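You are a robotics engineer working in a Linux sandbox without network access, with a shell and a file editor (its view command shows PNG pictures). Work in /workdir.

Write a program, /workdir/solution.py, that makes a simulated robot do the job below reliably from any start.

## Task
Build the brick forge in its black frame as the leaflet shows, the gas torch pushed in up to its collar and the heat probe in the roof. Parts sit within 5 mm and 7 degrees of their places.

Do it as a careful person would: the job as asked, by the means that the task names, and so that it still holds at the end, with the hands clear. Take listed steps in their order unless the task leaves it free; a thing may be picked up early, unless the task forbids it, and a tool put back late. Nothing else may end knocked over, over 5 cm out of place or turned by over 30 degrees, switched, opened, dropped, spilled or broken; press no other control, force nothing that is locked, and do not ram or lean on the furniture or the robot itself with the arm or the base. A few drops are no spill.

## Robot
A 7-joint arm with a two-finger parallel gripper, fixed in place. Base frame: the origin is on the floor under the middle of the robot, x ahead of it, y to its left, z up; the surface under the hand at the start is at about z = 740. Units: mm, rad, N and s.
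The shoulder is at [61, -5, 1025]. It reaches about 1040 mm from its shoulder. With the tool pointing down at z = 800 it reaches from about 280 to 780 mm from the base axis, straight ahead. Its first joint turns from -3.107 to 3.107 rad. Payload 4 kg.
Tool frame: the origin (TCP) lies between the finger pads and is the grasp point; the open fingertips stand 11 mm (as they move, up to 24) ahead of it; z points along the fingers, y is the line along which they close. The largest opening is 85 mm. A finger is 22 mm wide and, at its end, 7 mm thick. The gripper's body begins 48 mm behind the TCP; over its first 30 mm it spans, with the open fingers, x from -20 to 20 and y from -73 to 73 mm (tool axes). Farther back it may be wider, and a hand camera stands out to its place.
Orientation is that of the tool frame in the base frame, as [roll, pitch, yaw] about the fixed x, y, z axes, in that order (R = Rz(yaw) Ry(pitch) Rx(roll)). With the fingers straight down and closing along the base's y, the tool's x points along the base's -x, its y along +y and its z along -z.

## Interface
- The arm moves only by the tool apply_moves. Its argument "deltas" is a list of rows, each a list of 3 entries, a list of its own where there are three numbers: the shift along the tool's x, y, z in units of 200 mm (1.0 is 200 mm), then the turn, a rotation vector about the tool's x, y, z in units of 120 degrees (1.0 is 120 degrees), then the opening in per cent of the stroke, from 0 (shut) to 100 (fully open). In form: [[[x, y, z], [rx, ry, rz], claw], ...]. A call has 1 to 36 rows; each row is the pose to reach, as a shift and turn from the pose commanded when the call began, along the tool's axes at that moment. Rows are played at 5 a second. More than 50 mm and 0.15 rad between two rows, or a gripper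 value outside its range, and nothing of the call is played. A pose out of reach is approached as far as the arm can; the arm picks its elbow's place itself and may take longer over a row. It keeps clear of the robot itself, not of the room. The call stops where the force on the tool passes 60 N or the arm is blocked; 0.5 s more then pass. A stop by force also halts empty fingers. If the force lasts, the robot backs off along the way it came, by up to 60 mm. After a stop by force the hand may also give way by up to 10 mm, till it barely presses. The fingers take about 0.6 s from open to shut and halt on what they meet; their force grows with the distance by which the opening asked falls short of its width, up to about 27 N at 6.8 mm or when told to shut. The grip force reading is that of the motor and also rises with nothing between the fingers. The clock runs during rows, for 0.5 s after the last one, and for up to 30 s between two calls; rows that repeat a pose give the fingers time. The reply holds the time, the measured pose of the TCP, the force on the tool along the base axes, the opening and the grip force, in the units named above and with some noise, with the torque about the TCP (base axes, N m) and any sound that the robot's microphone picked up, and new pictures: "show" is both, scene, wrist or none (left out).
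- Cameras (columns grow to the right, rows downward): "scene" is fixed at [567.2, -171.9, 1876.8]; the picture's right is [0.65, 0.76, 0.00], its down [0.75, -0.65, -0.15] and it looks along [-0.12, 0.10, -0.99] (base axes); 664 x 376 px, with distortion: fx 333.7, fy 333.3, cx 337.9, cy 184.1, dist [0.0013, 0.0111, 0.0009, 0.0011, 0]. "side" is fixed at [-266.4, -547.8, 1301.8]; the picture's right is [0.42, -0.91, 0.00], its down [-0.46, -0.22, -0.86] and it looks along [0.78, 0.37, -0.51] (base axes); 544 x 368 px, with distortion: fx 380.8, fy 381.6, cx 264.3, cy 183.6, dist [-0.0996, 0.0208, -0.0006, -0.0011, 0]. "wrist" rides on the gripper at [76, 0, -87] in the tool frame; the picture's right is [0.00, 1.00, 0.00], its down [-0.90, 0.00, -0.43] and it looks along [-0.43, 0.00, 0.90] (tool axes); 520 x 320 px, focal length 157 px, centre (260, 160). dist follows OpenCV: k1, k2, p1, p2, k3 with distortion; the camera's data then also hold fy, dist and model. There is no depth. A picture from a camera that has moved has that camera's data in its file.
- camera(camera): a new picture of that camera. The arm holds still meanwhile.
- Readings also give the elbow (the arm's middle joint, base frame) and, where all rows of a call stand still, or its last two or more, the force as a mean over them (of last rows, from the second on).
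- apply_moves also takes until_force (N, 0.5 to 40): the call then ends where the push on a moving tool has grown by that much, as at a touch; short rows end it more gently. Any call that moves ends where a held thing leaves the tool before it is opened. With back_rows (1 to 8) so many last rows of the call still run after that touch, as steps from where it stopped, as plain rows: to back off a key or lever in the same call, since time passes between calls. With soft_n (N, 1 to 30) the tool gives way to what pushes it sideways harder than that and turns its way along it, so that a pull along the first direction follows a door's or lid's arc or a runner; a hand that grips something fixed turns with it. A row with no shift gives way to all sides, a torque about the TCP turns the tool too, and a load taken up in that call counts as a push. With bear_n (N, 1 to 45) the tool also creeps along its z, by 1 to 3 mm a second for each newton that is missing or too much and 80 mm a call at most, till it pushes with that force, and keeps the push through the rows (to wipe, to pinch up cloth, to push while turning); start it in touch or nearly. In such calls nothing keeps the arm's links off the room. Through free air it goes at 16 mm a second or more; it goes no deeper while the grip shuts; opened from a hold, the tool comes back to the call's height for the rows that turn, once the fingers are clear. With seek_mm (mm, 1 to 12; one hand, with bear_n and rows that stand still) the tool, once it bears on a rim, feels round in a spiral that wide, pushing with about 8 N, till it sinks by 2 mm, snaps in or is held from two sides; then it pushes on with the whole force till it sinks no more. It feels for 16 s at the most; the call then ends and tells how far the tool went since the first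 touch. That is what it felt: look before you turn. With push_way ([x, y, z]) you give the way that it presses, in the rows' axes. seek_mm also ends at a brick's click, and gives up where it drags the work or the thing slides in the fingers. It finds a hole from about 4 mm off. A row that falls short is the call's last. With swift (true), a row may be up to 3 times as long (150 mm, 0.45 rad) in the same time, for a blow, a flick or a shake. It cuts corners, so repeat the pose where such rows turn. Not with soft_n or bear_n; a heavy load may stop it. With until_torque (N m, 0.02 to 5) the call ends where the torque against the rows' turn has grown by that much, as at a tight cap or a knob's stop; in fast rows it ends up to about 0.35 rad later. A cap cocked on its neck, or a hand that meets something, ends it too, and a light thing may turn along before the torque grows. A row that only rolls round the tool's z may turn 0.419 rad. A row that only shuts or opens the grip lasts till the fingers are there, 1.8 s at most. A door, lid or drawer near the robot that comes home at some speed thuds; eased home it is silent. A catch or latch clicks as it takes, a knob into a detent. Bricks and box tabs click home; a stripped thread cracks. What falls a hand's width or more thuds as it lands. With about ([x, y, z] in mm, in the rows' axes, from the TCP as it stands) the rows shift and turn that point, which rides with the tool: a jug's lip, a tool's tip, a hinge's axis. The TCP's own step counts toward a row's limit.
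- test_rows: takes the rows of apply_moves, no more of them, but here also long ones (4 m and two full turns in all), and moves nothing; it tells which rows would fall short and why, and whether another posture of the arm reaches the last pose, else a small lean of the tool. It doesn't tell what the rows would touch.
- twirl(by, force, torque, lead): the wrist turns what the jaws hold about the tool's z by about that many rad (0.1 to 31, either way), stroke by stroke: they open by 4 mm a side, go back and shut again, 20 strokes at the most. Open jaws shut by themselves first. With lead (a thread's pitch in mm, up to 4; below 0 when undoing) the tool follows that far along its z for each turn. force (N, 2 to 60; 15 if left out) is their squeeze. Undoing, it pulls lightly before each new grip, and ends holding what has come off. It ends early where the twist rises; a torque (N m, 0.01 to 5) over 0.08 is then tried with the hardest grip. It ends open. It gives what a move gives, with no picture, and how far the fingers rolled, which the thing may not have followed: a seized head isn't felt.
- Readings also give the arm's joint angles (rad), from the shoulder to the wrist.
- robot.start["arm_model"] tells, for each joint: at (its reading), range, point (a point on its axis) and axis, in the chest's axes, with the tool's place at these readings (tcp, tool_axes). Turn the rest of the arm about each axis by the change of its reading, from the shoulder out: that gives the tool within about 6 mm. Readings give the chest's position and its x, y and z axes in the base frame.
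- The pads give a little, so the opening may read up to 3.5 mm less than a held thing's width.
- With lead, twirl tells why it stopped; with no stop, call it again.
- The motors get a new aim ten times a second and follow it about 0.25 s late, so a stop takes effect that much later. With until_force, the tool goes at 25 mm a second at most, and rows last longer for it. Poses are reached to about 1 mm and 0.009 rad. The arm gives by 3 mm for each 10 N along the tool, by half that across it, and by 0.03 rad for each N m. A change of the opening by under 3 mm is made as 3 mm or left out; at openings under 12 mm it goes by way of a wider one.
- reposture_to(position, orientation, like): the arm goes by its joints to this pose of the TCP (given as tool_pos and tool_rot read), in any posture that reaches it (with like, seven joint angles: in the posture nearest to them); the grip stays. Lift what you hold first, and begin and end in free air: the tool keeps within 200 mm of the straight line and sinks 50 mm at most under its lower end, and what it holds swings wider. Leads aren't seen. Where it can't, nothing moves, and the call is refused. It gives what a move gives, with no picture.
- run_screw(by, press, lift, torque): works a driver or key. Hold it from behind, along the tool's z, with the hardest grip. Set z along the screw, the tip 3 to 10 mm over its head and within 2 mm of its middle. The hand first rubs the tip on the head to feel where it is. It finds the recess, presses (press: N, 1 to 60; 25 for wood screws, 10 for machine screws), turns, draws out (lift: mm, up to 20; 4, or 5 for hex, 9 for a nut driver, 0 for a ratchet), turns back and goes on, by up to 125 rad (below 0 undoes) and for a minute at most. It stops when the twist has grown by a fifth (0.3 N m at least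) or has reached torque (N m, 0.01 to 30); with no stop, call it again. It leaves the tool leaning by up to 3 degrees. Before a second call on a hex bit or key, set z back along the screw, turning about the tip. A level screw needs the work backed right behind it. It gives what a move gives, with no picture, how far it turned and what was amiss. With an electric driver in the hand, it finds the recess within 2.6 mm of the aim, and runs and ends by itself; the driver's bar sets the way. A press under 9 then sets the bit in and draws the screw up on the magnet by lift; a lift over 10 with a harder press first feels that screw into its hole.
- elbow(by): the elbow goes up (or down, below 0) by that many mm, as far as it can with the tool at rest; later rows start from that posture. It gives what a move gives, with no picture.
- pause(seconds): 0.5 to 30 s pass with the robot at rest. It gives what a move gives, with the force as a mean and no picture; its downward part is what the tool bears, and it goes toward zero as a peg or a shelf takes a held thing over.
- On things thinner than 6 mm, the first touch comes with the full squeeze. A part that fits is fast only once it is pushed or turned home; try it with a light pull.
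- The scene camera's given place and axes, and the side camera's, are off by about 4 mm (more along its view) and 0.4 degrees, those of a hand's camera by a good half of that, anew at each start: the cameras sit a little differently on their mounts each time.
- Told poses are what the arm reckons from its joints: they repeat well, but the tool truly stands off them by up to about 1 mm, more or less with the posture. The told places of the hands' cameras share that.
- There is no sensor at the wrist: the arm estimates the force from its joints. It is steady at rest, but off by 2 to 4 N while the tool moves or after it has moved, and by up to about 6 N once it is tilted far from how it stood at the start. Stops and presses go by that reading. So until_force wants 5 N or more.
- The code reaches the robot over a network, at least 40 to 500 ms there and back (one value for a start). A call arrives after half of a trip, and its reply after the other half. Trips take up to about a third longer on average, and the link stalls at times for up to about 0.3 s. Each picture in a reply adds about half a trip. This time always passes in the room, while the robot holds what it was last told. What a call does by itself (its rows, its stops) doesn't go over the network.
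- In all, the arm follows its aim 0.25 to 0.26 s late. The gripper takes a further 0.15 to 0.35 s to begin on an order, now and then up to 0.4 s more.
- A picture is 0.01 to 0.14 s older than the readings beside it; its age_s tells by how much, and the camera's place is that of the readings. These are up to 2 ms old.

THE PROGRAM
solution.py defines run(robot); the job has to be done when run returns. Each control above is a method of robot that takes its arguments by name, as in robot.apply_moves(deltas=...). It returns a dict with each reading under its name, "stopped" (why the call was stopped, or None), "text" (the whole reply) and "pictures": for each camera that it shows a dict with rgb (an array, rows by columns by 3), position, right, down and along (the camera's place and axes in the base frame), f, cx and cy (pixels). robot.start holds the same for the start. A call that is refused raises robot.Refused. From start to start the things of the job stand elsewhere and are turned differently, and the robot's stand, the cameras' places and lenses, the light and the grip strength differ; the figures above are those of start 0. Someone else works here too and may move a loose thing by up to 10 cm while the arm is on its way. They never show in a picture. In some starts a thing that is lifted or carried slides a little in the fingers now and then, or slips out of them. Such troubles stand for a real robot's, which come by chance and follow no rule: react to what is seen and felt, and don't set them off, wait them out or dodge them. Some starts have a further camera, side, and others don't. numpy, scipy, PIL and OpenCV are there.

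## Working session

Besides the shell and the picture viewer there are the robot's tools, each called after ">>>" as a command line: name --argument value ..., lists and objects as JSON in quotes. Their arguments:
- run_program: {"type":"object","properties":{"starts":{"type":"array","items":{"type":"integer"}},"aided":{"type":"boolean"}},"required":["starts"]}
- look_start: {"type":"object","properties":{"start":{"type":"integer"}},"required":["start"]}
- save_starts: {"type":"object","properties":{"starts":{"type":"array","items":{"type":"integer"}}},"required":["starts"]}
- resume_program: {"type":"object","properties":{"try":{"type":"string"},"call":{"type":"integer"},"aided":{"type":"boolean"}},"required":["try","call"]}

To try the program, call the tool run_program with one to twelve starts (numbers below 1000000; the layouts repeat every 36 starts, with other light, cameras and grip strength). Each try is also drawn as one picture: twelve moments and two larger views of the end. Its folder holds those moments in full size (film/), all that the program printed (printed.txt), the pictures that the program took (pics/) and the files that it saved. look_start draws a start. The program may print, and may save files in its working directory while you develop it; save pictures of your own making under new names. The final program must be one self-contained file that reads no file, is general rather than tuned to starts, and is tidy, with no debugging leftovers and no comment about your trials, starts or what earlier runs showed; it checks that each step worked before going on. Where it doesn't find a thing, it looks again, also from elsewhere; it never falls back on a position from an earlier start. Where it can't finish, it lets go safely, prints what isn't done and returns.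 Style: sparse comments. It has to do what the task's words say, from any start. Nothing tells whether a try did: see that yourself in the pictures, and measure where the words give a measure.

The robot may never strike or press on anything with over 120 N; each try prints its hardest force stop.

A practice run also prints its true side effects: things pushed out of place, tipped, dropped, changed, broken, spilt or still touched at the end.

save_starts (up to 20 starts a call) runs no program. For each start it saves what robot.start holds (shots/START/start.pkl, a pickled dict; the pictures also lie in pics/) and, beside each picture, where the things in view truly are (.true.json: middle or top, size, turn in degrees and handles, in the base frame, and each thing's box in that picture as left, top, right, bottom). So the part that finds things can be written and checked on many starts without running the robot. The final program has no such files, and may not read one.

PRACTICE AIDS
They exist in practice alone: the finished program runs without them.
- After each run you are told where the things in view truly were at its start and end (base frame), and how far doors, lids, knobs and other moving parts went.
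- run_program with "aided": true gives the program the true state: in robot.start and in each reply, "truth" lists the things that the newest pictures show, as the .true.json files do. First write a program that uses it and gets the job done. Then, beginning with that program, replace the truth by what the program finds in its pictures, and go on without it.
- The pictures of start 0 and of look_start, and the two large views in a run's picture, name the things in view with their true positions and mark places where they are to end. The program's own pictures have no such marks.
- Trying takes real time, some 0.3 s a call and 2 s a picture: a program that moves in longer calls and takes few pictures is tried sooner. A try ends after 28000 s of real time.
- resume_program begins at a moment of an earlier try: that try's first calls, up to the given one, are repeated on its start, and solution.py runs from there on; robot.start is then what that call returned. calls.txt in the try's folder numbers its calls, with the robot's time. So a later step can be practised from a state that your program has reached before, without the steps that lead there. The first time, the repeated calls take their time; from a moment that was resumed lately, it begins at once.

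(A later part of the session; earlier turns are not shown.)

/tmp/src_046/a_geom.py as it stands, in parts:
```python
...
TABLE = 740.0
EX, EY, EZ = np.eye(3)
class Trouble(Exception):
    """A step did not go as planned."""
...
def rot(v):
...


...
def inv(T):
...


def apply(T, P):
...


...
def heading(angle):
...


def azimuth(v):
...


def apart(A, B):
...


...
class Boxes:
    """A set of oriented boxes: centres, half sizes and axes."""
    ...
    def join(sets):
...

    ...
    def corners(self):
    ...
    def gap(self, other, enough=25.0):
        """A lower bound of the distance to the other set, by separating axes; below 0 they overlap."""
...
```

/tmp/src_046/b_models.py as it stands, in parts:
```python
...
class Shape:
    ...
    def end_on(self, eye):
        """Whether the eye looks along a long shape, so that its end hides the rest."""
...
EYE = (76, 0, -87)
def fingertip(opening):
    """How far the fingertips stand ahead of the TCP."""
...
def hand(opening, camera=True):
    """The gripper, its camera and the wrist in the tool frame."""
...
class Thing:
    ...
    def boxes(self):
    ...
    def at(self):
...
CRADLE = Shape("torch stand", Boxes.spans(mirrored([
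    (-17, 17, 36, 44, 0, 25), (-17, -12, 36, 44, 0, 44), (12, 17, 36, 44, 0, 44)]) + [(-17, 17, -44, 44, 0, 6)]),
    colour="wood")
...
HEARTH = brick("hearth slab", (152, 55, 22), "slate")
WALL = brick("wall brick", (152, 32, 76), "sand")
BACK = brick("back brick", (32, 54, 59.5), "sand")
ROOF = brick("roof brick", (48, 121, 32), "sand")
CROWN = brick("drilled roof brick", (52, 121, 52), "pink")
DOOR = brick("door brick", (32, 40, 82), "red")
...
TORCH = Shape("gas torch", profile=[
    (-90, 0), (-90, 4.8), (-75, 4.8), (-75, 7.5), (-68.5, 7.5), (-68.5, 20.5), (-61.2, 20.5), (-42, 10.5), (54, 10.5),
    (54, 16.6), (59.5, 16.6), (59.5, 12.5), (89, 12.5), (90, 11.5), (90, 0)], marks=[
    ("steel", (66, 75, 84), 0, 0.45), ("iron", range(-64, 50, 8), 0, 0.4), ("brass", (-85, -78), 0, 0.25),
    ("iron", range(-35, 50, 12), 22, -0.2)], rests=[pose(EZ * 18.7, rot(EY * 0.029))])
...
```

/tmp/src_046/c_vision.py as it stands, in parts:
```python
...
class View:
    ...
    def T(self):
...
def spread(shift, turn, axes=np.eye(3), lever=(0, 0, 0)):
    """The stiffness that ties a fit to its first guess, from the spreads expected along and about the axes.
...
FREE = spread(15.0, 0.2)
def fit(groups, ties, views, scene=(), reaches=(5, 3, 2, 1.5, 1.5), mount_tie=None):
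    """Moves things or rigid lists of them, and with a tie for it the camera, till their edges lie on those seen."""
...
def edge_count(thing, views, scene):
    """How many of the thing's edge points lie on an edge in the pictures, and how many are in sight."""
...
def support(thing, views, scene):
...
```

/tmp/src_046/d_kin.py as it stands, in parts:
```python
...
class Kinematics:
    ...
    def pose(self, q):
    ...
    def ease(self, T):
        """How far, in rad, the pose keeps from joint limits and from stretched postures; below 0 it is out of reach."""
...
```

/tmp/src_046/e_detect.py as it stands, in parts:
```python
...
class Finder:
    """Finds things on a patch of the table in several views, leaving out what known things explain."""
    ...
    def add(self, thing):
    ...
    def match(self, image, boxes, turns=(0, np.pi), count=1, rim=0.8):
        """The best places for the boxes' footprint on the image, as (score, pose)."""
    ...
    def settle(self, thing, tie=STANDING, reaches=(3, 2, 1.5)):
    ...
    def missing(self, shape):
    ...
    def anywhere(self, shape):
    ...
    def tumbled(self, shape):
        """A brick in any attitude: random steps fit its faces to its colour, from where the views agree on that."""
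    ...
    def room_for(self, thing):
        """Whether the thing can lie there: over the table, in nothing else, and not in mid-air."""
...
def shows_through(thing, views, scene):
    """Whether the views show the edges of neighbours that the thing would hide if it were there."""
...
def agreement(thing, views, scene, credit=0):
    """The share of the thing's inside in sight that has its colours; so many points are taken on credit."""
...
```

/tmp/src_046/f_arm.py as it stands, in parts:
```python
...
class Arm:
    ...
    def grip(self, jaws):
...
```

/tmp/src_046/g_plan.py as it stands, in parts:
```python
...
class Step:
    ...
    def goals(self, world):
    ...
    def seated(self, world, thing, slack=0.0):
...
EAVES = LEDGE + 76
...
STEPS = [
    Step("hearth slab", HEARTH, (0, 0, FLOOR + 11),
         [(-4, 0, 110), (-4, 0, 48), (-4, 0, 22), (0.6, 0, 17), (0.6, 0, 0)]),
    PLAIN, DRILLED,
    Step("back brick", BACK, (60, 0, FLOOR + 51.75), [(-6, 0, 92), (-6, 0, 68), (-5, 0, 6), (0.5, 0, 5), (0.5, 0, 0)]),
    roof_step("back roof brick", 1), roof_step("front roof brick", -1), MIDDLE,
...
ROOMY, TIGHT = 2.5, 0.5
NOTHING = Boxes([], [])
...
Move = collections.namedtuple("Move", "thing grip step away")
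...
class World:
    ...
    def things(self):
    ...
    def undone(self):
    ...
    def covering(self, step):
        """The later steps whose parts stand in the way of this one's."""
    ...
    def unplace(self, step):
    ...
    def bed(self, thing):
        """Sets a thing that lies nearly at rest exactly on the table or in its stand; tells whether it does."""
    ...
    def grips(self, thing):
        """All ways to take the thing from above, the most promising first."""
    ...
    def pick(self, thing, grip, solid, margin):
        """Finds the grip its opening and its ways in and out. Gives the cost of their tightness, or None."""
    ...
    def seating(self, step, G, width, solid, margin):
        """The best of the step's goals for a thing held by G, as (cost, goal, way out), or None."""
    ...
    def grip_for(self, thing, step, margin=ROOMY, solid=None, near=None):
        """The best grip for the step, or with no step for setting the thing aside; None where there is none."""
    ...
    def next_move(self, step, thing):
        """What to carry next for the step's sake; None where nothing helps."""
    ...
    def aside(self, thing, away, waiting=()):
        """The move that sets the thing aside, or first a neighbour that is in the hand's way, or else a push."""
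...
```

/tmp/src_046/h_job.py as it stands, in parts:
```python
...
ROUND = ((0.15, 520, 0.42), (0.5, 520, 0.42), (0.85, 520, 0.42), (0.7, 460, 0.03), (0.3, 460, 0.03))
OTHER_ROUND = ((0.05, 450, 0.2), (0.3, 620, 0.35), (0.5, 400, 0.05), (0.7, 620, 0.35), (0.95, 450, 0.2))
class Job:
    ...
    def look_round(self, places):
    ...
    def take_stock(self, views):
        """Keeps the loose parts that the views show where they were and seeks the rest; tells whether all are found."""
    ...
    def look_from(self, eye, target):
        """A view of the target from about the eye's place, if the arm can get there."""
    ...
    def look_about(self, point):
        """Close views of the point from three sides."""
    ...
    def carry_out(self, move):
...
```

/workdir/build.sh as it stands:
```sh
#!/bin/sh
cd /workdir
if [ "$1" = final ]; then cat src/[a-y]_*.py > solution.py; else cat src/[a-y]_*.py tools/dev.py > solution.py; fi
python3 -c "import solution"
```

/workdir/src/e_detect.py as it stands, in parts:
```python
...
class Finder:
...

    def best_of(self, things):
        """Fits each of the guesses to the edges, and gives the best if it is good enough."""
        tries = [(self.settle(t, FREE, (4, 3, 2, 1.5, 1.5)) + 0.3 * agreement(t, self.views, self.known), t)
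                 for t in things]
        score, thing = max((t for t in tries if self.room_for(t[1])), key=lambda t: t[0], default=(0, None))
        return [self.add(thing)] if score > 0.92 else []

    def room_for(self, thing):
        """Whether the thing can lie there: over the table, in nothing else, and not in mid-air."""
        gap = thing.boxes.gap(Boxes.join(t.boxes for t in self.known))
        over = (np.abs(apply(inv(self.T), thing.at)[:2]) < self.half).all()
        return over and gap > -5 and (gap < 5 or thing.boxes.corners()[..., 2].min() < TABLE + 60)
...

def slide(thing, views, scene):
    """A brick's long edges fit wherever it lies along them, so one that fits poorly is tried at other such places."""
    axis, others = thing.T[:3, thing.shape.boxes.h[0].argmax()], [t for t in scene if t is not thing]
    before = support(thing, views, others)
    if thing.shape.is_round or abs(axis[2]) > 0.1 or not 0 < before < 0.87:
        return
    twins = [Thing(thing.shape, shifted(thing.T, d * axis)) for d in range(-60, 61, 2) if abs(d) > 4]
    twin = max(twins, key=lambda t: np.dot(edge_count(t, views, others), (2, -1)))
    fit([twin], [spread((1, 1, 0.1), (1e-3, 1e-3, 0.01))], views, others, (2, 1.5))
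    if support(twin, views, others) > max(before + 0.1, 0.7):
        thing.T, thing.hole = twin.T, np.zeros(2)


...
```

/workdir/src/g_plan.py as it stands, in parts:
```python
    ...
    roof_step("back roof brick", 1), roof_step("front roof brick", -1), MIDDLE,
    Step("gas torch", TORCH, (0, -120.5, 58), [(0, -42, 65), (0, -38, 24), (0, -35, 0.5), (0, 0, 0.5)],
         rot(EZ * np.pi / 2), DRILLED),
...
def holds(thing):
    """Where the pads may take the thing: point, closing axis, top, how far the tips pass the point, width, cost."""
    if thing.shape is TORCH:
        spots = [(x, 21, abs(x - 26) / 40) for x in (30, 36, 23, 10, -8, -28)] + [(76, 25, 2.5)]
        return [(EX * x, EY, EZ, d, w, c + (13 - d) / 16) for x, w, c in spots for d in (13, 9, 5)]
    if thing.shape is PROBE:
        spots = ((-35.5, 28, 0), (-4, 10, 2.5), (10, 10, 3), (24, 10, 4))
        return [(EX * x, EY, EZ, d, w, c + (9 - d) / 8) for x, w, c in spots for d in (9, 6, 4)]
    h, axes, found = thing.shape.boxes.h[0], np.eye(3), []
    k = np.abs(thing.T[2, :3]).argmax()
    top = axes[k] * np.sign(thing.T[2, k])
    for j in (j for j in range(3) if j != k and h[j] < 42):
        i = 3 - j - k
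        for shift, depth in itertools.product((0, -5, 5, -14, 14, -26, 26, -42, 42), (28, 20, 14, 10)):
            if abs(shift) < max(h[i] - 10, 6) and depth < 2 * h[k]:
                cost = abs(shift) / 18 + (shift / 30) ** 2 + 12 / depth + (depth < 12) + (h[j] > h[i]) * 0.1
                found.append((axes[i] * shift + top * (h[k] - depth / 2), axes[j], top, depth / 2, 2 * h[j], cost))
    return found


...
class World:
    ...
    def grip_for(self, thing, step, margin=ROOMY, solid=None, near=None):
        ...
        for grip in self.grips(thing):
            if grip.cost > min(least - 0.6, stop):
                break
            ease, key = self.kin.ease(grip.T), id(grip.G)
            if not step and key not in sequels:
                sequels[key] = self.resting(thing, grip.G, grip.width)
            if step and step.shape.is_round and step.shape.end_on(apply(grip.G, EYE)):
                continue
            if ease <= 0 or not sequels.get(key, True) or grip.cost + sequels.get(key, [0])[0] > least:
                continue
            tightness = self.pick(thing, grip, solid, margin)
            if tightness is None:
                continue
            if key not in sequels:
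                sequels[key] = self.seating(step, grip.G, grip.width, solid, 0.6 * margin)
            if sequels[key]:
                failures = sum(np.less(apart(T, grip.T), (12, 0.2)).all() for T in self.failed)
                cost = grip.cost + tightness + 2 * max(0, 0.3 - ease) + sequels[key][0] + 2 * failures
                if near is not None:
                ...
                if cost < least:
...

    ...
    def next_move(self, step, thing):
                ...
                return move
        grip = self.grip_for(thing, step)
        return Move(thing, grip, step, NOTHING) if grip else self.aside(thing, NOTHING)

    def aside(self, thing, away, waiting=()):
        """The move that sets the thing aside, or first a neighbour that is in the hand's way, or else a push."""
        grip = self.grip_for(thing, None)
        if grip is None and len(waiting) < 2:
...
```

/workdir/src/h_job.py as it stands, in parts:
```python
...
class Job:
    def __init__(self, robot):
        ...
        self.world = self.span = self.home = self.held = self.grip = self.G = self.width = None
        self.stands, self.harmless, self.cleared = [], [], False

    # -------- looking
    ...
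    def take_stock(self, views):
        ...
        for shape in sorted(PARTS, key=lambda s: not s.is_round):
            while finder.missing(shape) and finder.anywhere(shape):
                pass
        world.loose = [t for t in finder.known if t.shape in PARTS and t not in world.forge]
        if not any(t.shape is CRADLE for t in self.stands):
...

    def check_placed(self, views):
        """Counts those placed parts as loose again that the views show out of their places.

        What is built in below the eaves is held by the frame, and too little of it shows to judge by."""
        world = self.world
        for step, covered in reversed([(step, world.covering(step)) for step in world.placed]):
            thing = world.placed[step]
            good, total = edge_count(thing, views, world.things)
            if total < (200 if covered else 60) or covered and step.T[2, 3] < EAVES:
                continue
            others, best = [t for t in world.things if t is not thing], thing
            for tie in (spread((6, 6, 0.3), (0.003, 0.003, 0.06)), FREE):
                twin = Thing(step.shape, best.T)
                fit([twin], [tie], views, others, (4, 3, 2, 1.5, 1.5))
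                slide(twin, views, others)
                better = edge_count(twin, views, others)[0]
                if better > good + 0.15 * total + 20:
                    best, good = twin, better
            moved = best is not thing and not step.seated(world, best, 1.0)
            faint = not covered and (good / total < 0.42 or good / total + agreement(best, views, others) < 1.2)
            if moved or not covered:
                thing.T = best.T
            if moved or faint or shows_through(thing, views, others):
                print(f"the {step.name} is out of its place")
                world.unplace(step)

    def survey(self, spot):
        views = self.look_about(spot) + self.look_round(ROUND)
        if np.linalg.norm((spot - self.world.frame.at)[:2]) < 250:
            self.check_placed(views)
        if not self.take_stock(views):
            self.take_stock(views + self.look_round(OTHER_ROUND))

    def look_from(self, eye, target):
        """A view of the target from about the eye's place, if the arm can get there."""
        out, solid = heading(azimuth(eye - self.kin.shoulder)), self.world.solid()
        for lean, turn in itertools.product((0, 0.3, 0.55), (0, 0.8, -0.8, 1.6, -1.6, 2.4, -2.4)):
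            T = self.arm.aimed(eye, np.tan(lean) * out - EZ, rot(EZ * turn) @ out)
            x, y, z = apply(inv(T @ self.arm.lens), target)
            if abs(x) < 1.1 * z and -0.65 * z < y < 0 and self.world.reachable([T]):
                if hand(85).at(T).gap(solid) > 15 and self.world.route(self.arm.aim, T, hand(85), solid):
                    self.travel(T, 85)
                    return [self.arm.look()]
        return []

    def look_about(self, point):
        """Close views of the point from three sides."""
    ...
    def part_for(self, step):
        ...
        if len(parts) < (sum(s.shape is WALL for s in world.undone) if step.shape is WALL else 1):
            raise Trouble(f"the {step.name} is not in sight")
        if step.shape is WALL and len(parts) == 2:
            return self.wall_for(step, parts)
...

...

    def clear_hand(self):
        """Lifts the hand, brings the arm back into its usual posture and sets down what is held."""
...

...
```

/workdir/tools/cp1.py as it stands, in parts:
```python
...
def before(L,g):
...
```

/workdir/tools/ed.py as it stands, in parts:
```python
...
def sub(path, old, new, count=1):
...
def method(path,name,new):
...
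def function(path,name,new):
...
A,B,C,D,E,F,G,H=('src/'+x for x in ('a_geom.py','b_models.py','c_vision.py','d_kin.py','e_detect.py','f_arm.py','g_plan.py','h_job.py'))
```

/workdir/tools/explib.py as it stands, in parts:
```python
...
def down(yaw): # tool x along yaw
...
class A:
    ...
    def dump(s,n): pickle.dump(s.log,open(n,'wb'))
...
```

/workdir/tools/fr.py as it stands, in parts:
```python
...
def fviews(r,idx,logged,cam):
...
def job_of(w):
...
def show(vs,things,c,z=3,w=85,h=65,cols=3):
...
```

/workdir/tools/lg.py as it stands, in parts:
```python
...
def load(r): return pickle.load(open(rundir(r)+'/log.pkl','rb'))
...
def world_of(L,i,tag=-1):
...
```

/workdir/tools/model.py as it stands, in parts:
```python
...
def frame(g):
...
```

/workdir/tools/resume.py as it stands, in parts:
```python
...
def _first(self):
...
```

View /tmp/s.png

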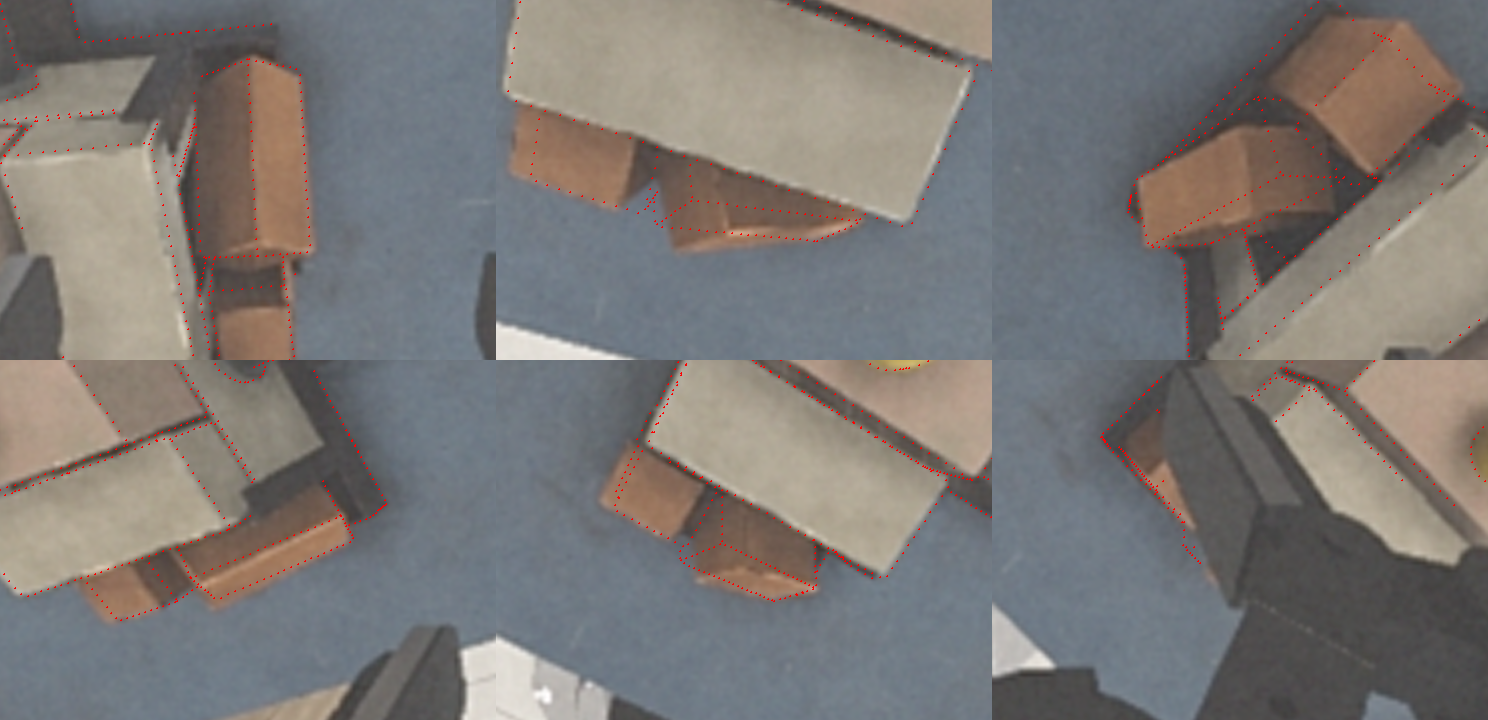

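```bash
cd /workdir/tools; cat > t1.py <<'E'
from fr import *
import time
L=load('047_start7221')
w,v,held,n=world_of(L,101); w.loose=[]
V=fviews('046_start7221',range(103,111),'047_start7221',v.camera)
j=job_of(w)
f=Finder(V,w.table,w.half,w.forge+j.stands)
bo=Finder.best_of
def best_of(self,things):
    r=bo(self,things); global TH; TH=things; return r
Finder.best_of=best_of
t0=time.time(); f.tumbled(DOOR); print('tumbled',time.time()-t0)
def worth(t,views,others):
    return support(t,views,others)+0.3*agreement(t,views,others)+0.015*min(0,t.boxes.gap(Boxes.join(o.boxes for o in others))+2)
def hop(thing,views,others,n=40,seed=0):
    rng=np.random.default_rng(seed); best=worth(thing,views,others); h=thing.shape.boxes.h[0]
    for k in range(n):
        d=rng.normal(size=6)
        twin=Thing(thing.shape,thing.T@pose(5*d[:3],rot(d[3:]*0.005*(h+10))))
        fit([twin],[FREE],views,others,(5,3,2,1.5))
        s=worth(twin,views,others)
        if s>best: best,thing.T=s,twin.T; last=k
    return best
for seed in range(3):
    t=max(TH,key=lambda t:worth(t,V,f.known)); t=Thing(DOOR,t.T); t0=time.time()
    s=hop(t,V,f.known,40,seed); print(round(s,2),t.at.round(),t.T[2,:3].round(2),round(support(t,V,f.known),2),t.boxes.gap(Boxes.join(o.boxes for o in f.known)),time.time()-t0)
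left=w.placed[STEPS[-2]]; others=[o for o in f.known if o is not left]+[t]
print('left',edge_count(left,V,others),worth(left,V,others)); print(hop(left,V,others,20),left.at.round(1),left.T[2,:3].round(2),edge_count(left,V,others))
show([V[k] for k in (0,1,2,3,4,5)],w.forge+[t],[425,150,801],z=4,w=62,h=45)
pickle.dump((t.T,left.T),open('/tmp/d7221.pkl','wb'))
E
python3 - < t1.py
```

```text
tumbled 4.765893220901489
1.12 [424. 142. 801.] [-0.51  0.48  0.72] 0.91 -7.372469426573609 4.3074119091033936
1.13 [424. 142. 800.] [-0.5   0.48  0.72] 0.91 -7.233002447956721 4.085664510726929
1.13 [424. 142. 800.] [-0.51  0.48  0.72] 0.92 -7.297686856721469 4.147327899932861
left (np.int64(120), 205) 0.7709910362746455
1.2537349348444395 [428.1 205.3 796.6] [0.02 0.09 1.  ] (np.int64(247), 250)
```

```bash
cd /workdir/tools; cat > t2.py <<'E'
from fr import *
import time
L=load('047_start7221')
w,v,held,n=world_of(L,101)
T,Tl=pickle.load(open('/tmp/d7221.pkl','rb'))
d=Thing(DOOR,T); w.loose=[d]; left=w.placed[STEPS[-2]]; left.T=Tl; w.unplace(STEPS[-2])
for o in w.things:
    if o is not d and d.boxes.gap(o.boxes)<10: print(o.name,round(d.boxes.gap(o.boxes),1))
print((inv(w.frame.T)@T).round(2), [round(d.boxes.gap(w.frame.boxes.pick([k])),1) for k in range(len(w.frame.boxes.c))])
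def say(m):
    if m is None: return print(None)
    if isinstance(m,Push): return print('push',m.thing.at.round(),m.down[-1][:3,3].round(),m.end[:3,3].round())
    print('move',m.thing.at.round(),m.step and m.step.name,round(m.grip.cost,1),m.grip.width,m.grip.opening,m.grip.T[:3,2].round(2),m.grip.lean,m.grip.G[:3,3].round())
t0=time.time(); say(w.next_move(STEPS[-2],left)); say(w.aside(d,NOTHING)); say(w.aside(left,NOTHING)); print(time.time()-t0)
w.loose=[d]; say(w.aside(d,NOTHING))
E
python3 - < t2.py
```

```text
frame -2.4
hearth slab 5.9
wall brick -0.6
roof brick 4.7
door brick -2.1
[[-6.7000e-01 -7.4000e-01  1.0000e-02 -1.0065e+02]
 [ 5.4000e-01 -4.8000e-01  7.0000e-01 -1.8570e+01]
 [-5.1000e-01  4.8000e-01  7.2000e-01  6.0360e+01]
 [ 0.0000e+00  0.0000e+00  0.0000e+00  1.0000e+00]] [25.0, np.float64(12.6), 25.0, np.float64(7.2), 25.0, np.float64(-0.3), 25.0, 25.0, 25.0, 25.0, 25.0, np.float64(10.5), 25.0, np.float64(0.0), np.float64(-0.7), 25.0, np.float64(2.2), np.float64(-2.4), 25.0, 25.0, 25.0, 25.0]
move [428. 205. 797.] None 2.6 40.0 48 [ 0.1  -0.08 -0.99] 0 [ 7.  0. 53.]
move [428. 205. 797.] None 2.6 40.0 48 [ 0.1  -0.08 -0.99] 0 [ 7.  0. 53.]
move [428. 205. 797.] None 2.6 40.0 48 [ 0.1  -0.08 -0.99] 0 [ 7.  0. 53.]
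22.140286445617676
move [424. 142. 800.] None 1.2 32.0 40 [ 0.44 -0.27 -0.86] 0 [ 0. 11. 35.]
```

```bash
cd /workdir; python3 - <<'E'
import sys; sys.path.insert(0,'tools')
from ed import *
method(E,'best_of','''
    def best_of(self, things):
        """Fits each of the guesses to the edges, and gives the best if it is good enough."""
        for thing in things:
            self.settle(thing, FREE, (4, 3, 2, 1.5, 1.5))
        for thing in sorted(things, key=lambda t: -merit(t, self.views, self.known))[:2]:
            shake(thing, self.views, self.known)
        tries = [(merit(t, self.views, self.known), t) for t in things if self.room_for(t)]
        score, thing = max(tries, key=lambda t: t[0], default=(0, None))
        return [self.add(thing)] if score > 0.92 else []
''')
sub(E,'''def slide(thing, views, scene):''','''def merit(thing, views, scene):
    """How well the thing's edges and colours agree with the views, less what it reaches into other things."""
    gap = thing.boxes.gap(Boxes.join(t.boxes for t in scene if t is not thing))
    return support(thing, views, scene) + 0.3 * agreement(thing, views, scene) + 0.015 * min(0, gap + 2.5)


def shake(thing, views, scene):
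    """A fit may stick to wrong edges, so a brick that fits only fairly is jolted at random and fitted again."""
    others = [t for t in scene if t is not thing]
    best, half = merit(thing, views, others), thing.shape.boxes.h[0]
    for d in np.random.default_rng(0).normal(size=(40, 6)):
        if thing.shape.is_round or not 0.5 < best < 1.1:
            break
        twin = Thing(thing.shape, thing.T @ pose(5 * d[:3], rot(d[3:] * (half + 10) / 5 / half.max())))
        fit([twin], [FREE], views, others, (5, 3, 2, 1.5))
        score = merit(twin, views, others)
        if score > best:
            best, thing.T = score, twin.T


def slide(thing, views, scene):''')
E
cd tools; cat > reg.py <<'E'
from fr import *
import time,re,multiprocessing as mp
def stocks(L):
    """groups of view indices that one take_stock used"""
    g={}
    for i,p in enumerate(L):
        for k,n in enumerate(p['notes']):
            if n['tag']=='stock': g.setdefault(id(n['things'][0][0]) and pickle.dumps([t[1] for t in n['things']]),[]).append((i,k))
    return list(g.values())
def cases(r):
    L=load(r); out=[]
    for grp in stocks(L):
        if grp[0][0]<3: continue
        i,k=grp[-1]; w,v,held,n=world_of(L,i,k)
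        odd=[t for t in w.loose if not t.shape.is_round and not (abs(t.T[2,:3]).max()>0.999 and t.boxes.corners()[...,2].min()<TABLE+2)]
        V=[View(L[a],v.camera,L[a]['tool'],L[a]['opening']) for a,_ in grp]
        tr=[t for a,_ in grp for t in (L[a]['truth'] or [])]
        stands=[t for t in w.fixed if t.name!='clutter']
        for t in odd:
            known=w.forge+stands+[o for o in w.loose if o is not t]
            f=Finder(V,w.table,w.half,known); t0=time.time(); got=f.tumbled(t.shape)
            c=min((x['centre'] for x in tr if t.name in x['name']),key=lambda c:np.linalg.norm(t.at-c))
            out.append(f"{r[-12:]} #{i} {t.name[:12]:12} old {merit(t,V,known):.2f} {np.linalg.norm(t.at-c):4.1f} new "+(f"{merit(got[0],V,known):.2f} {np.linalg.norm(got[0].at-c):4.1f}" if got else 'none')+f" {time.time()-t0:.0f}s")
        if NEG:
            shape=[WALL,DOOR,ROOF,BACK,HEARTH,CROWN][i%6]
            f=Finder(V,w.table,w.half,w.forge+stands+w.loose); box=[]
            bo=f.best_of; f.best_of=lambda th:(box.extend(th),bo(th))[1]
            known=list(f.known); got=f.tumbled(shape)
            ok=[t for t in box if Finder.room_for(type('F',(),dict(known=known,T=f.T,half=f.half)),t)]
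            out.append(f"NEG {r[-12:]} #{i} {shape.name[:6]} {max([merit(t,V,known) for t in ok],default=0):.2f} {got[0].at.round() if got else ''}")
    return out
NEG=1
runs=[d for p in sys.argv[1:] for d in sorted(glob.glob(f'/workdir/runs/{p}*'))]
with mp.get_context('fork').Pool(2) as P:
    res=[l for o in P.imap(cases,runs) for l in o]
open('/tmp/reg.txt','w').write('\n'.join(res))
print('\n'.join(l for l in res if not l.startswith('NEG')))
neg=sorted((l for l in res if l.startswith('NEG')),key=lambda l:-float(re.search(r' (-?\d\.\d\d)',l).group(1)))
print(len(neg)); print('\n'.join(neg[:8]))
E
time python3 - 043 044 047 < reg.py
```

```text
043_start214 #83 door brick   old 1.20  0.4 new 1.20  0.4 9s
044_start232 #37 back brick   old 1.18  1.3 new 1.18  1.3 5s
47_start7217 #60 drilled roof old 1.24  1.4 new 1.24  1.4 7s
47_start7218 #51 roof brick   old 1.18  0.7 new 1.18  0.7 7s
55
NEG 47_start7218 #71 drille 1.05 [ 659. -689.  837.]
NEG 47_start7217 #60 wall b 0.95 [ 783. -504.  816.]
NEG 043_start218 #44 roof b 0.93 [1002.  678.  822.]
NEG 044_start228 #68 roof b 0.88 
NEG 044_start224 #36 wall b 0.83 
NEG 043_start215 #82 hearth 0.81 
NEG 47_start7217 #72 wall b 0.81 
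NEG 044_start215 #17 drille 0.80 
real	5m12.829s
user	10m6.325s
sys	0m4.254s
```

```bash
cd /workdir/runs; grep -A9 "MOVE gas" 047_start7217/dev.txt | cut -c1-150 | head -24; echo; for d in 04[234]_start*; do grep "^MOVE\|^PUSH\|slipped" $d/dev.txt | sed 's/ cost.*//; s/^PUSH \([a-z ]*\).*/PUSH \1/' ; done | sort | uniq -c | sort -rn
```

```text
MOVE gas torch -> aside cost 0.4 width 21 open 47 G [10.0,0.0,11.0] z [-0.0,0.02,-1.0] real 691
  #83 confirm gas torch [545.3,-213.8,776.0] moved [0.1,0.5,1.1] support 0.88 colour 0.91 vs truth [0.3,1.2,-0.0] tilt 0
  #84 held gas torch shift [-0.2,0.3,0.7] turn [0.0,-2.0,3.0] support 0.87 vs truth [0.3,1.0,0.7] tilt 0 in frame [-29.8,-325.4,36.7]
  #85 held gas torch shift [-0.0,-0.1,-0.5] turn [-0.0,-1.0,0.0] support 0.89 vs truth [0.7,1.2,0.6] tilt 0 in frame [-30.4,-325.2,121.6]
  #86 held gas torch shift [-0.1,0.5,-0.1] turn [0.0,-2.0,0.0] support 0.88 vs truth [-0.3,1.4,0.7] tilt 1 in frame [-95.3,-435.1,119.7]
MOVE gas torch -> gas torch cost 0.2 width 21 open 47 G [27.0,0.0,11.0] z [-0.17,0.13,-0.98] real 735
  #87 confirm gas torch [480.0,-324.6,758.7] moved [-0.0,-0.6,-0.0] support 0.92 colour 0.91 vs truth [-0.0,1.4,-0.3] tilt 2
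  #88 held gas torch shift [0.5,0.4,-0.1] turn [-0.0,-19.0,-1.0] support 0.73 vs truth [-0.3,0.5,0.2] tilt 2 in frame [-95.4,-435.9,19.1]
  #89 held gas torch shift [0.2,0.2,-0.1] turn [0.0,3.0,1.0] support 0.81 vs truth [-0.9,1.0,-0.0] tilt 2 in frame [-95.9,-434.4,119.0]
  #90 held gas torch shift [-0.4,-0.3,-0.4] turn [-0.0,3.0,-1.0] support 0.82 vs truth [0.5,1.5,-0.2] tilt 1 in frame [0.4,-158.9,81.8]
  #90 forge [-0.01,-0.1,-0.01] -0.5
   t727 play 4 jaws 0/20.8 [9] off [0.2,-0.8,-0.2] [4.0,0.0,0.0] F [-0.0,-2.0,-6.0]  
  #91 held gas torch shift [0.3,-0.0,0.7] turn [-0.0,1.0,-0.0] support 0.86 vs truth [-0.0,1.3,1.1] tilt 1 in frame [0.9,-119.9,59.0]
  #91 ERROR gas torch mean [0.1,0.6,1.0] max [0.3,0.6,1.1] vs truth [-0.0,1.3,1.1] tilt 1
  #92 ERROR gas torch mean [-0.1,0.2,0.2] max [0.4,0.2,0.9] vs truth [-0.2,0.9,0.2] tilt 1

     43 MOVE back brick -> back brick
     41 MOVE roof brick -> front roof brick
     41 MOVE drilled roof brick -> drilled roof brick
     41 MOVE door brick -> left door
     39 MOVE roof brick -> back roof brick
     39 MOVE hearth slab -> hearth slab
     39 MOVE door brick -> right door
     37 MOVE wall brick -> plain wall
     37 MOVE wall brick -> drilled wall
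     37 MOVE heat probe -> heat probe
     37 MOVE gas torch -> gas torch
     23 MOVE heat probe -> aside
     17 MOVE gas torch -> aside
      8 MOVE door brick -> aside
      7 TROUBLE the roof brick has slipped out of the fingers
      7 TROUBLE the door brick has slipped out of the fingers
      5 TROUBLE the heat probe has slipped out of the fingers
      5 TROUBLE the back brick has slipped out of the fingers
      4 TROUBLE the drilled roof brick has slipped out of the fingers
      3 MOVE back brick -> aside
      2 TROUBLE the wall brick has slipped out of the fingers
      2 TROUBLE the gas torch has slipped out of the fingers
      2 MOVE wall brick -> aside
      2 MOVE drilled roof brick -> aside
```

```bash
cd /workdir/tools; cat > sl.py <<'E'
from fr import *
import re
rows=[]
for d in sorted(glob.glob('/workdir/runs/0[345]*_start*')):
    try: D=open(d+'/dev.txt').read().split('\n'); O=open(d+'/offs.txt').read().split('\n')
    except Exception: continue
    if d.split('/')[-1]<sys.argv[1]: continue
    L=None
    for k,l in enumerate(D):
        m=re.match(r'TROUBLE the (.*) has slipped',l)
        if not m: continue
        L=L or load(d); name=m.group(1)
        last=[int(x) for p in D[:k] for x in re.findall(r'^  #(\d+)',p)][-1]
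        t=[re.match(r'\s+t(\d+) play',p) for p in D[k-2:k]]; t=[x for x in t if x]
        if not t: continue
        o=[p for p in O if p.startswith(f't{t[-1].group(1)} play')][0]; at=np.array(eval(re.search(r'at (\[.*?\])',o).group(1)))
        tr=[np.array(x['centre']) for p in L[last+1:last+9] for x in (p['truth'] or []) if name in x['name']]
        if not tr: rows.append((name,d[-12:],'none')); continue
        c=min(tr,key=lambda c:np.linalg.norm((c-at)[:2]))
        n=[n for p in L[:last+1] for n in p['notes']][-1]; T,half=n['board']
        e=lambda p:int((half-np.abs(apply(inv(T),p)[:2])).min())
        rows.append((name,int(np.linalg.norm((c-at)[:2])),e(at),e(c),int(np.linalg.norm((at-L[last]['tool'][:3,3])[:2]))))
for name in sorted({r[0] for r in rows}):
    print(name,' '.join('/'.join(map(str,r[1:])) for r in rows if r[0]==name))
E
python3 - 033 < sl.py
```

```text
back brick 37/52/71/0 25/324/315/439 38/74/88/0 19/204/191/141 0/191/191/0 90/220/130/73 25/298/273/0 0/123/123/0 11/244/250/205 10/303/312/0 84/132/154/1 14/329/319/0 20/221/209/60 51/208/157/1 1/301/302/0 2/54/54/0 2/141/140/0
door brick 135/189/119/188 81/168/207/31 1/46/47/0 6/134/128/1 66/333/267/173 15/132/147/322 15/323/332/5 1/95/96/0 49/129/84/454 91/120/50/28 414/106/50/144 50/129/145/255 5/143/148/217 12/133/144/127 63/264/203/0 35/125/91/5 11/91/91/1 6/80/77/0 110/126/33/391 2/60/57/0 64/128/64/72
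drilled roof brick 112/284/175/84 2/263/261/0 1/244/244/0 28/252/240/67 1/239/240/0 271/325/214/219 13/335/344/0 1/293/294/0 74/192/165/1 31/258/240/269
gas torch 17/206/222/182 27/225/248/0 45/203/178/130 36/239/275/78 18/214/216/325 131/346/310/175 50/168/154/87 9/215/215/0 222/260/214/288 44/197/169/114 19/145/163/0
hearth slab 21/272/272/41 5/242/247/240 7/263/262/1 2/297/299/0 4/238/239/183 2/330/327/0 22/305/288/49 2/288/288/1
heat probe 156/246/120/141 66/79/145/1 73/105/178/62 150/169/48/0 84/192/183/309 84/204/268/506 85/285/289/78 45/174/211/0 110/136/62/0 31/265/289/1 30/258/286/0 35/253/288/0 25/261/286/0 102/260/333/19
roof brick 38/228/191/118 17/172/167/124 11/173/184/1 87/173/174/0 77/178/147/160 3/88/88/0 0/100/100/1 0/138/138/0 5/84/89/1 21/101/101/1 1/64/64/0 46/243/222/105 76/202/166/251 30/221/191/49 0/101/101/0 96/257/188/175
wall brick 5/209/205/0 1/205/204/0 2/152/153/0 3/145/144/0 2/110/112/1 49/192/189/0 6/232/233/0 81/262/213/6 4/177/173/1 50/296/251/0
```

```bash
cd /workdir/tools; cat > tp.py <<'E'
from fr import *
import re
step=STEPS[7]
for d in sorted(glob.glob('/workdir/runs/04[234]_start*')):
    D=open(d+'/dev.txt').read().split('\n')
    ks=[k for k,l in enumerate(D) if l.startswith('MOVE gas torch -> aside')]
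    if not ks: continue
    k=ks[0]; m=re.match(r'  #(\d+) confirm',D[k+1])
    if not m: continue
    L=load(d); w,v,held,n=world_of(L,int(m.group(1)))
    t=[x for x in w.loose if x.shape is TORCH][0]
    if w.undone[0] is not step: print(d[-3:],'early',w.undone[0].name,apply(inv(w.frame.T),t.at).round()); continue
    solid=w.solid(t); C=collections.Counter(); seq={}
    pk=collections.defaultdict(set); st=collections.defaultdict(set)
    for g in w.grips(t):
        if g.cost>3.5: break
        if TORCH.end_on(apply(g.G,EYE)): continue
        key=(int(round(apply(g.G,[0,0,fingertip(g.width)-9])[0]/4)*4),'+' if g.G[0,0]>0 else '-')
        if id(g.G) not in seq: seq[id(g.G)]=w.seating(step,g.G,g.width,solid,1.5)
        if seq[id(g.G)]:
            st[key[1]].add(key[0])
            if w.kin.ease(g.T)<=0: C['reach']+=1
            elif w.pick(t,g,solid,ROOMY) is None:
                hit=[o.name[:7] for o in w.things if o is not t and hand(round(g.width+8)).at(g.T).gap(o.boxes)<3]
                C[','.join(hit) or 'other']+=1
            else: C['OK']+=1
    print(d[-3:],apply(inv(w.frame.T),t.at).round(),'z%.0f'%(t.at[2]-TABLE),'r%.0f'%np.hypot(*(t.at-w.kin.shoulder)[:2]),{a:sorted(b) for a,b in st.items()},dict(C))
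E
python3 - < tp.py
```

```text
202 early drilled wall [ -34. -156.   19.]
203 [ -30. -325.   36.] z36 r531 {'-': [28, 32, 36, 40], '+': [28, 32, 36, 40]} {'torch s': 284, 'reach': 66}
204 early hearth slab [ 23. -45.  38.]
207 [ -30. -325.   36.] z36 r708 {'-': [28, 32, 36], '+': [28, 32, 36]} {'torch s': 81, 'reach': 213}
209 [ -29. -324.   36.] z36 r418 {'-': [28, 32, 36, 40], '+': [28, 32, 36, 40]} {'torch s': 339, 'reach': 11}
213 [  96. -115.   19.] z19 r528 {'-': [28, 32, 36, 40], '+': [28, 32, 36, 40]} {'frame,wall br,roof br,probe s': 55, 'reach': 62, 'probe s': 130, 'frame,probe s': 9, 'frame,wall br,back br,roof br,drilled,probe s': 41, 'frame,wall br,back br,roof br,roof br,drilled,probe s': 6, 'frame,wall br,back br,roof br,probe s': 37, 'frame,wall br,probe s': 5, 'frame,wall br,roof br,drilled,probe s': 5}
217 [ -30. -325.   36.] z36 r466 {'-': [28, 32, 36, 40], '+': [28, 32, 36, 40]} {'torch s': 315, 'reach': 21}
218 [ -31. -325.   36.] z36 r531 {'-': [28, 32, 36, 40], '+': [28, 32, 36, 40]} {'torch s': 272, 'reach': 66, 'torch s,door br': 12}
221 [ -31. -324.   36.] z36 r440 {'-': [28, 32, 36, 40], '+': [28, 32, 36, 40]} {'torch s': 335, 'reach': 15}
222 [ -30. -325.   36.] z36 r626 {'-': [28, 32, 36, 40], '+': [28, 32, 36, 40]} {'torch s': 198, 'reach': 152}
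225 [ -27. -184.   19.] z19 r488 {'-': [28, 32, 36, 40], '+': [28, 32, 36, 40]} {'heat pr': 121, 'reach': 45, 'probe s,heat pr': 16, 'frame,probe s,heat pr': 42, 'frame,heat pr': 30, 'frame,roof br,roof br,drilled,heat pr': 18, 'torch s,heat pr': 47, 'frame,roof br,drilled,heat pr': 9, 'roof br,roof br,drilled,probe s,heat pr': 3, 'roof br,roof br,drilled,heat pr': 3, 'frame,roof br,roof br,drilled,probe s,heat pr': 6, 'frame,roof br,drilled,probe s,heat pr': 9, 'probe s,torch s,heat pr': 1}
229 early hearth slab [ 24. -94.  19.]
230 early hearth slab [  8. -42.  40.]
231 early hearth slab [-105.   10.   37.]
232 [ -30. -325.   36.] z36 r419 {'-': [28, 32, 36, 40], '+': [28, 32, 36, 40]} {'torch s': 339, 'reach': 11}
233 [ -31. -325.   36.] z36 r530 {'-': [28, 32, 36, 40], '+': [28, 32, 36, 40]} {'torch s': 269, 'torch s,door br': 17, 'reach': 64}
```

```bash
cd /workdir; python3 - <<'E'
import sys; sys.path.insert(0,'tools')
from ed import *
function(E,'shake','''
def shake(thing, views, scene):
    """A fit may stick to the edges of close neighbours, so a brick that fits only fairly is jolted and fitted again."""
    others, half = [t for t in scene if t is not thing], thing.shape.boxes.h[0]
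    if thing.shape.is_round or thing.boxes.gap(Boxes.join(t.boxes for t in others if t.shape.colour)) > 8:
        return
    best = merit(thing, views, others)
    for d in np.random.default_rng(0).normal(size=(40, 6)):
        if not 0.5 < best < 1.1:
            break
        twin = Thing(thing.shape, thing.T @ pose(5 * d[:3], rot(d[3:] * (half + 10) / 5 / half.max())))
        fit([twin], [FREE], views, others, (5, 3, 2, 1.5))
        score = merit(twin, views, others)
        if score > best:
            best, thing.T = score, twin.T
''')
method(H,'check_placed','''
    def check_placed(self, views):
        """Counts those placed parts as loose again that the views show out of their places; tells whether all stay.

        What is built in below the eaves is held by the frame, and too little of it shows to judge by."""
        world, count = self.world, len(self.world.placed)
        for step, covered in reversed([(step, world.covering(step)) for step in world.placed]):
            thing = world.placed[step]
            good, total = edge_count(thing, views, world.things)
            if total < (200 if covered else 60) or covered and step.T[2, 3] < EAVES:
                continue
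            others, best = [t for t in world.things if t is not thing], thing
            for tie, refine in ((spread((6, 6, 0.3), (0.003, 0.003, 0.06)), slide), (FREE, slide), (FREE, shake)):
                twin = Thing(step.shape, best.T)
                fit([twin], [tie], views, others, (4, 3, 2, 1.5, 1.5))
                refine(twin, views, others)
                better = edge_count(twin, views, others)[0]
                if better > good + 0.15 * total + 20:
                    best, good = twin, better
            moved = best is not thing and not step.seated(world, best, 1.0)
            faint = not covered and (good / total < 0.42 or good / total + agreement(best, views, others) < 1.2)
            if moved or not covered:
                thing.T = best.T
            if moved or faint or shows_through(thing, views, others):
                print(f"the {step.name} is out of its place")
                world.unplace(step)
        return len(world.placed) == count
''')
method(H,'survey','''
    def survey(self, spot):
        """Seeks what has been lost or moved about the spot, and where a part is missing, from more places."""
        views = self.look_about(spot) + self.look_round(ROUND)
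        near = np.linalg.norm((spot - self.world.frame.at)[:2]) < 250
        for again in (True, False):
            complete = self.take_stock(views)
            if (near or not again) and not self.check_placed(views):
                complete = self.take_stock(views)
            if complete or not again:
                break
            views += self.look_round(OTHER_ROUND) + self.look_into_forge()

    def look_into_forge(self):
        """Slanting views from the four sides of the forge, from other bearings each time."""
        frame, self.searches = self.world.frame, self.searches + 1
        bearings = azimuth(frame.T[:3, 0]) + 0.6 * (self.searches - 1) + np.arange(4) * np.pi / 2
        return [view for bearing in bearings
                for view in self.look_from(frame.at + 210 * heading(bearing) + 290 * EZ, frame.at + 50 * EZ)]
''')
sub(H,'''        self.stands, self.harmless, self.cleared = [], [], False
''','''        self.stands, self.harmless, self.cleared, self.searches = [], [], False, 0
''')
sub(H,'''            while finder.missing(shape) and finder.anywhere(shape):
                pass
''','''            places = [Thing(shape, step.goals(world)[0]) for step in world.undone[:1] if step.shape is shape]
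            while finder.missing(shape) and (finder.anywhere(shape) or finder.best_of(places[:1])):
                places = []
''')
sub(H,'''            raise Trouble(f"the {step.name} is not in sight")
        if step.shape is WALL''','''            self.uncover()
            raise Trouble(f"the {step.name} is not in sight")
        if step.shape is WALL''')
sub(H,'''    def clear_hand(self):''','''    def uncover(self):
        """Sets aside one of the loose things that do not rest on the table, as a missing part may lie under it."""
        moves = (self.world.aside(t, NOTHING) for t in self.world.loose if not self.world.bed(t))
        for move in itertools.islice(filter(None, moves), 1):
            self.carry_out(move)

    def clear_hand(self):''')
sub(G,'''            if ease <= 0 or not sequels.get(key, True) or grip.cost + sequels.get(key, [0])[0] > least:
                continue
''','''            if ease <= 0 or not sequels.get(key, True) or grip.cost + sequels.get(key, [0])[0] > least:
                continue
            failures = sum(np.less(apart(T, grip.T), (12, 0.2)).all() for T in self.failed)
''')
sub(G,'''                failures = sum(np.less(apart(T, grip.T), (12, 0.2)).all() for T in self.failed)
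                cost''','''                cost''')
sub(G,'''        grip = self.grip_for(thing, step)
        return Move(thing, grip, step, NOTHING) if grip else self.aside(thing, NOTHING)
''','''        grip = self.grip_for(thing, step)
        direct = grip and Move(thing, grip, step, NOTHING)
        if grip and sum(apart(T, grip.T)[0] < 30 for T in self.failed) < 2:
            return direct
        return self.aside(thing, NOTHING) or direct
''')
# undo the move of the failures line (not needed)
sub(G,'''                continue
            failures = sum(np.less(apart(T, grip.T), (12, 0.2)).all() for T in self.failed)
''','''                continue
''')
sub(G,'''                cost = grip.cost + tightness''','''                failures = sum(np.less(apart(T, grip.T), (12, 0.2)).all() for T in self.failed)
                cost = grip.cost + tightness''')
sub(G,'[(0, -42, 65), (0, -38, 24), (0, -35, 0.5), (0, 0, 0.5)]','[(0, -42, 65), (0, -34.5, 24), (0, -33, 0.5), (0, 0, 0.5)]')
sub(G,'(30, 36, 23, 10, -8, -28)','(30, 36, 23.5, 10, -8, -28)')
E
cd tools; cat > tp2.py <<'E'
from fr import *
import re
step=STEPS[7]
for d in sorted(glob.glob('/workdir/runs/04[234]_start*')):
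    D=open(d+'/dev.txt').read().split('\n')
    ks=[k for k,l in enumerate(D) if l.startswith('MOVE gas torch')]
    k=ks[0]; m=re.match(r'  #(\d+) confirm',D[k+1])
    if not m: continue
    L=load(d); w,v,held,n=world_of(L,int(m.group(1)))
    t=[x for x in w.loose if x.shape is TORCH][0]
    if w.undone[0] is not step: continue
    g=w.grip_for(t,step); c=[x for x in w.fixed if x.shape is CRADLE]
    print(d[-3:],D[k][18:23],'cradle at',apply(inv(t.T),c[0].at).round(1) if c and abs(t.at[2]-776)<3 else '',g and (g.G[:3,3].round().tolist(),round(g.cost,1),g.opening),end=' | ')
E
python3 - < tp2.py
```

```text
201 gas t cradle at  ([26.0, 0.0, 15.0], np.float64(0.5), 47) | 203 aside cradle at [  2.   -0.1 -36. ] None | 205 gas t cradle at  ([26.0, 0.0, 15.0], np.float64(0.5), 47) | 206 gas t cradle at  ([27.0, 0.0, 11.0], np.float64(0.2), 33) | 207 aside cradle at [  0.3   0.1 -36. ] None | 208 gas t cradle at  ([27.0, 0.0, 11.0], np.float64(0.2), 29) | 209 aside cradle at [  1.4   0.5 -36. ] None | 210 gas t cradle at  ([27.0, 0.0, 11.0], np.float64(0.2), 47) | 211 gas t cradle at  ([27.0, 0.0, 11.0], np.float64(0.2), 47) | 201 gas t cradle at  ([26.0, 0.0, 15.0], np.float64(0.5), 47) | 212 gas t cradle at  ([26.0, 0.0, 15.0], np.float64(0.5), 47) | 213 aside cradle at  None | 214 gas t cradle at  ([27.0, 0.0, 11.0], np.float64(0.2), 47) | Traceback (most recent call last):
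  File "<stdin>", line 7, in <module>
IndexError: list index out of range
```

```bash
cd /workdir; python3 - <<'E'
import sys; sys.path.insert(0,'tools')
from ed import *
sub(G,'[(0, -42, 65), (0, -34.5, 24), (0, -33, 0.5), (0, 0, 0.5)]','[(0, -42, 65), (0, -38, 24), (0, -35, 0.5), (0, 0, 0.5)]')
sub(G,'(30, 36, 23.5, 10, -8, -28)','(30, 36, 23, 10, -8, -28)')
E
cd tools; cat > cp.py <<'E'
from fr import *
import time,io,contextlib,multiprocessing as mp
def groups(L,tag):
    g={}
    for i,p in enumerate(L):
        for k,n in enumerate(p['notes']):
            if n['tag']==tag: g.setdefault(pickle.dumps([t[1] for t in n['things']]),[]).append((i,k))
    return list(g.values())
def cases(r):
    L=load(r); out=[]
    for grp in groups(L,'placed'):
        i,k=grp[-1]; kk=[a for a,n in enumerate(L[i]['notes']) if n['tag']=='stock']
        w,v,held,n=world_of(L,i,kk[0] if kk else k)
        V=[View(L[a],v.camera,L[a]['tool'],L[a]['opening']) for a,_ in grp]
        t0=time.time(); s=io.StringIO(); before={a:t.at.copy() for a,t in w.placed.items()}
        with contextlib.redirect_stdout(s): job_of(w).check_placed(V)
        mv=max([np.linalg.norm(t.at-before[a]) for a,t in w.placed.items()],default=0)
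        out.append((r[-12:],i,len(V),round(time.time()-t0),round(mv,1),s.getvalue()))
    return out
runs=[d for p in sys.argv[1:] for d in sorted(glob.glob(f'/workdir/runs/{p}*'))]
with mp.get_context('fork').Pool(2) as P:
    res=[l for o in P.imap(cases,runs) for l in o]
print(len(res),'time max',max(r[3] for r in res),'mean',np.mean([r[3] for r in res]))
for r in res:
    if r[5] or r[4]>1.5: print(r)
E
time python3 - 042 043 044 047 < cp.py; cd ..; python3 - <<'E'
import sys; sys.path.insert(0,'/workdir/tools')
from fr import *
L=load('047_start7221'); w,v,held,n=world_of(L,101); w.loose=[]
V=fviews('046_start7221',range(103,111),'047_start7221',v.camera); j=job_of(w)
print(j.take_stock(V),[t.at.round() for t in w.loose],j.check_placed(V),j.take_stock(V),[(t.at.round(),t.T[2,:3].round(2)) for t in w.loose])
E
grep -n "MOVE wall" -A1 runs/047_start7218/dev.txt | cut -c1-90; grep camera runs/046_start7218/calls.txt | sed -n '14,24p' | tr '\n' ' '; sed -n 432,441p runs/046_start7221/calls.txt | tr '\n' ' '; ls shots | tr '\n' ' ' | cut -c1-100
```

```text
76 time max 18 mean 7.592105263157895
the left door is out of its place
False [] False True [(array([427., 204., 797.]), array([0.05, 0.12, 0.99])), (array([424., 142., 801.]), array([-0.5 ,  0.48,  0.72]))]
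17:MOVE wall brick -> plain wall cost 0.4 width 32.0 open 58 G [0.0,0.0,33.0] z [-0.0,-0.0
18-  #14 confirm wall brick [675.4,-98.3,778.0] moved [-0.3,-0.2,0.0] support 0.94 colour 
--
27:MOVE wall brick -> drilled wall cost 3.3 width 32.0 open 58 G [-1.0,0.0,33.0] z [0.23,0
28-  #20 confirm wall brick [849.8,-28.2,778.0] moved [-0.5,-0.2,-0.0] support 0.89 colour
54 134.3 s camera 57 139.3 s camera 62 148.1 s camera 65 153.1 s camera 72 167.9 s camera 76 175.4 s camera 80 182.8 s camera 84 191.3 s camera 87 196.2 s camera 90 200.3 s camera 93 205.2 s camera 432 810.7 s camera 433 813.6 s apply_moves 434 816.7 s apply_moves 435 819.7 s apply_moves 436 822.7 s apply_moves 437 824.1 s apply_moves 438 826.6 s apply_moves 439 829.6 s apply_moves 440 831.9 s apply_moves 441 833.0 s pause 0 1 10 11 12 13 14 15 16 17 18 186 19 2 20 21 22 23 24 25 26 27 28 29 3 30 31 32 33 34 35 4 5 6 7 8 
real	5m1.318s
user	9m32.673s
sys	0m2.684s
```

>>> save_starts --starts '[7218,7221]'

```text
shots/7218: start.pkl, pics/000_scene.true.json, pics/000_wrist.true.json, pics/000_side.true.json
shots/7221: start.pkl, pics/000_scene.true.json, pics/000_wrist.true.json, pics/000_side.true.json
```

```bash
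cd /workdir/tools; cat > extra.txt <<'E'
def _first2(self):
    _first(self); w=self.world
    w.loose.remove(min((t for t in w.loose if t.shape is w.undone[0].shape),key=lambda t:np.linalg.norm(t.at-LOST)))
    spot=self.arm.aim[:3,3]; self.clear_hand(); self.survey(spot)
Job.first_survey=_first2
E
python3 - 047_start7221 101 "LOST=np.array([640,78,781]);
$(cat extra.txt)" < mkres.py; sed -n 65,72p ../runs/046_start7218/calls.txt | tr '\n' ' '
```

```text
call 418
65 153.1 s camera 66 156.0 s apply_moves 67 157.7 s apply_moves 68 160.4 s apply_moves 69 163.8 s apply_moves 70 166.2 s apply_moves 71 167.6 s pause 72 167.9 s camera 
```

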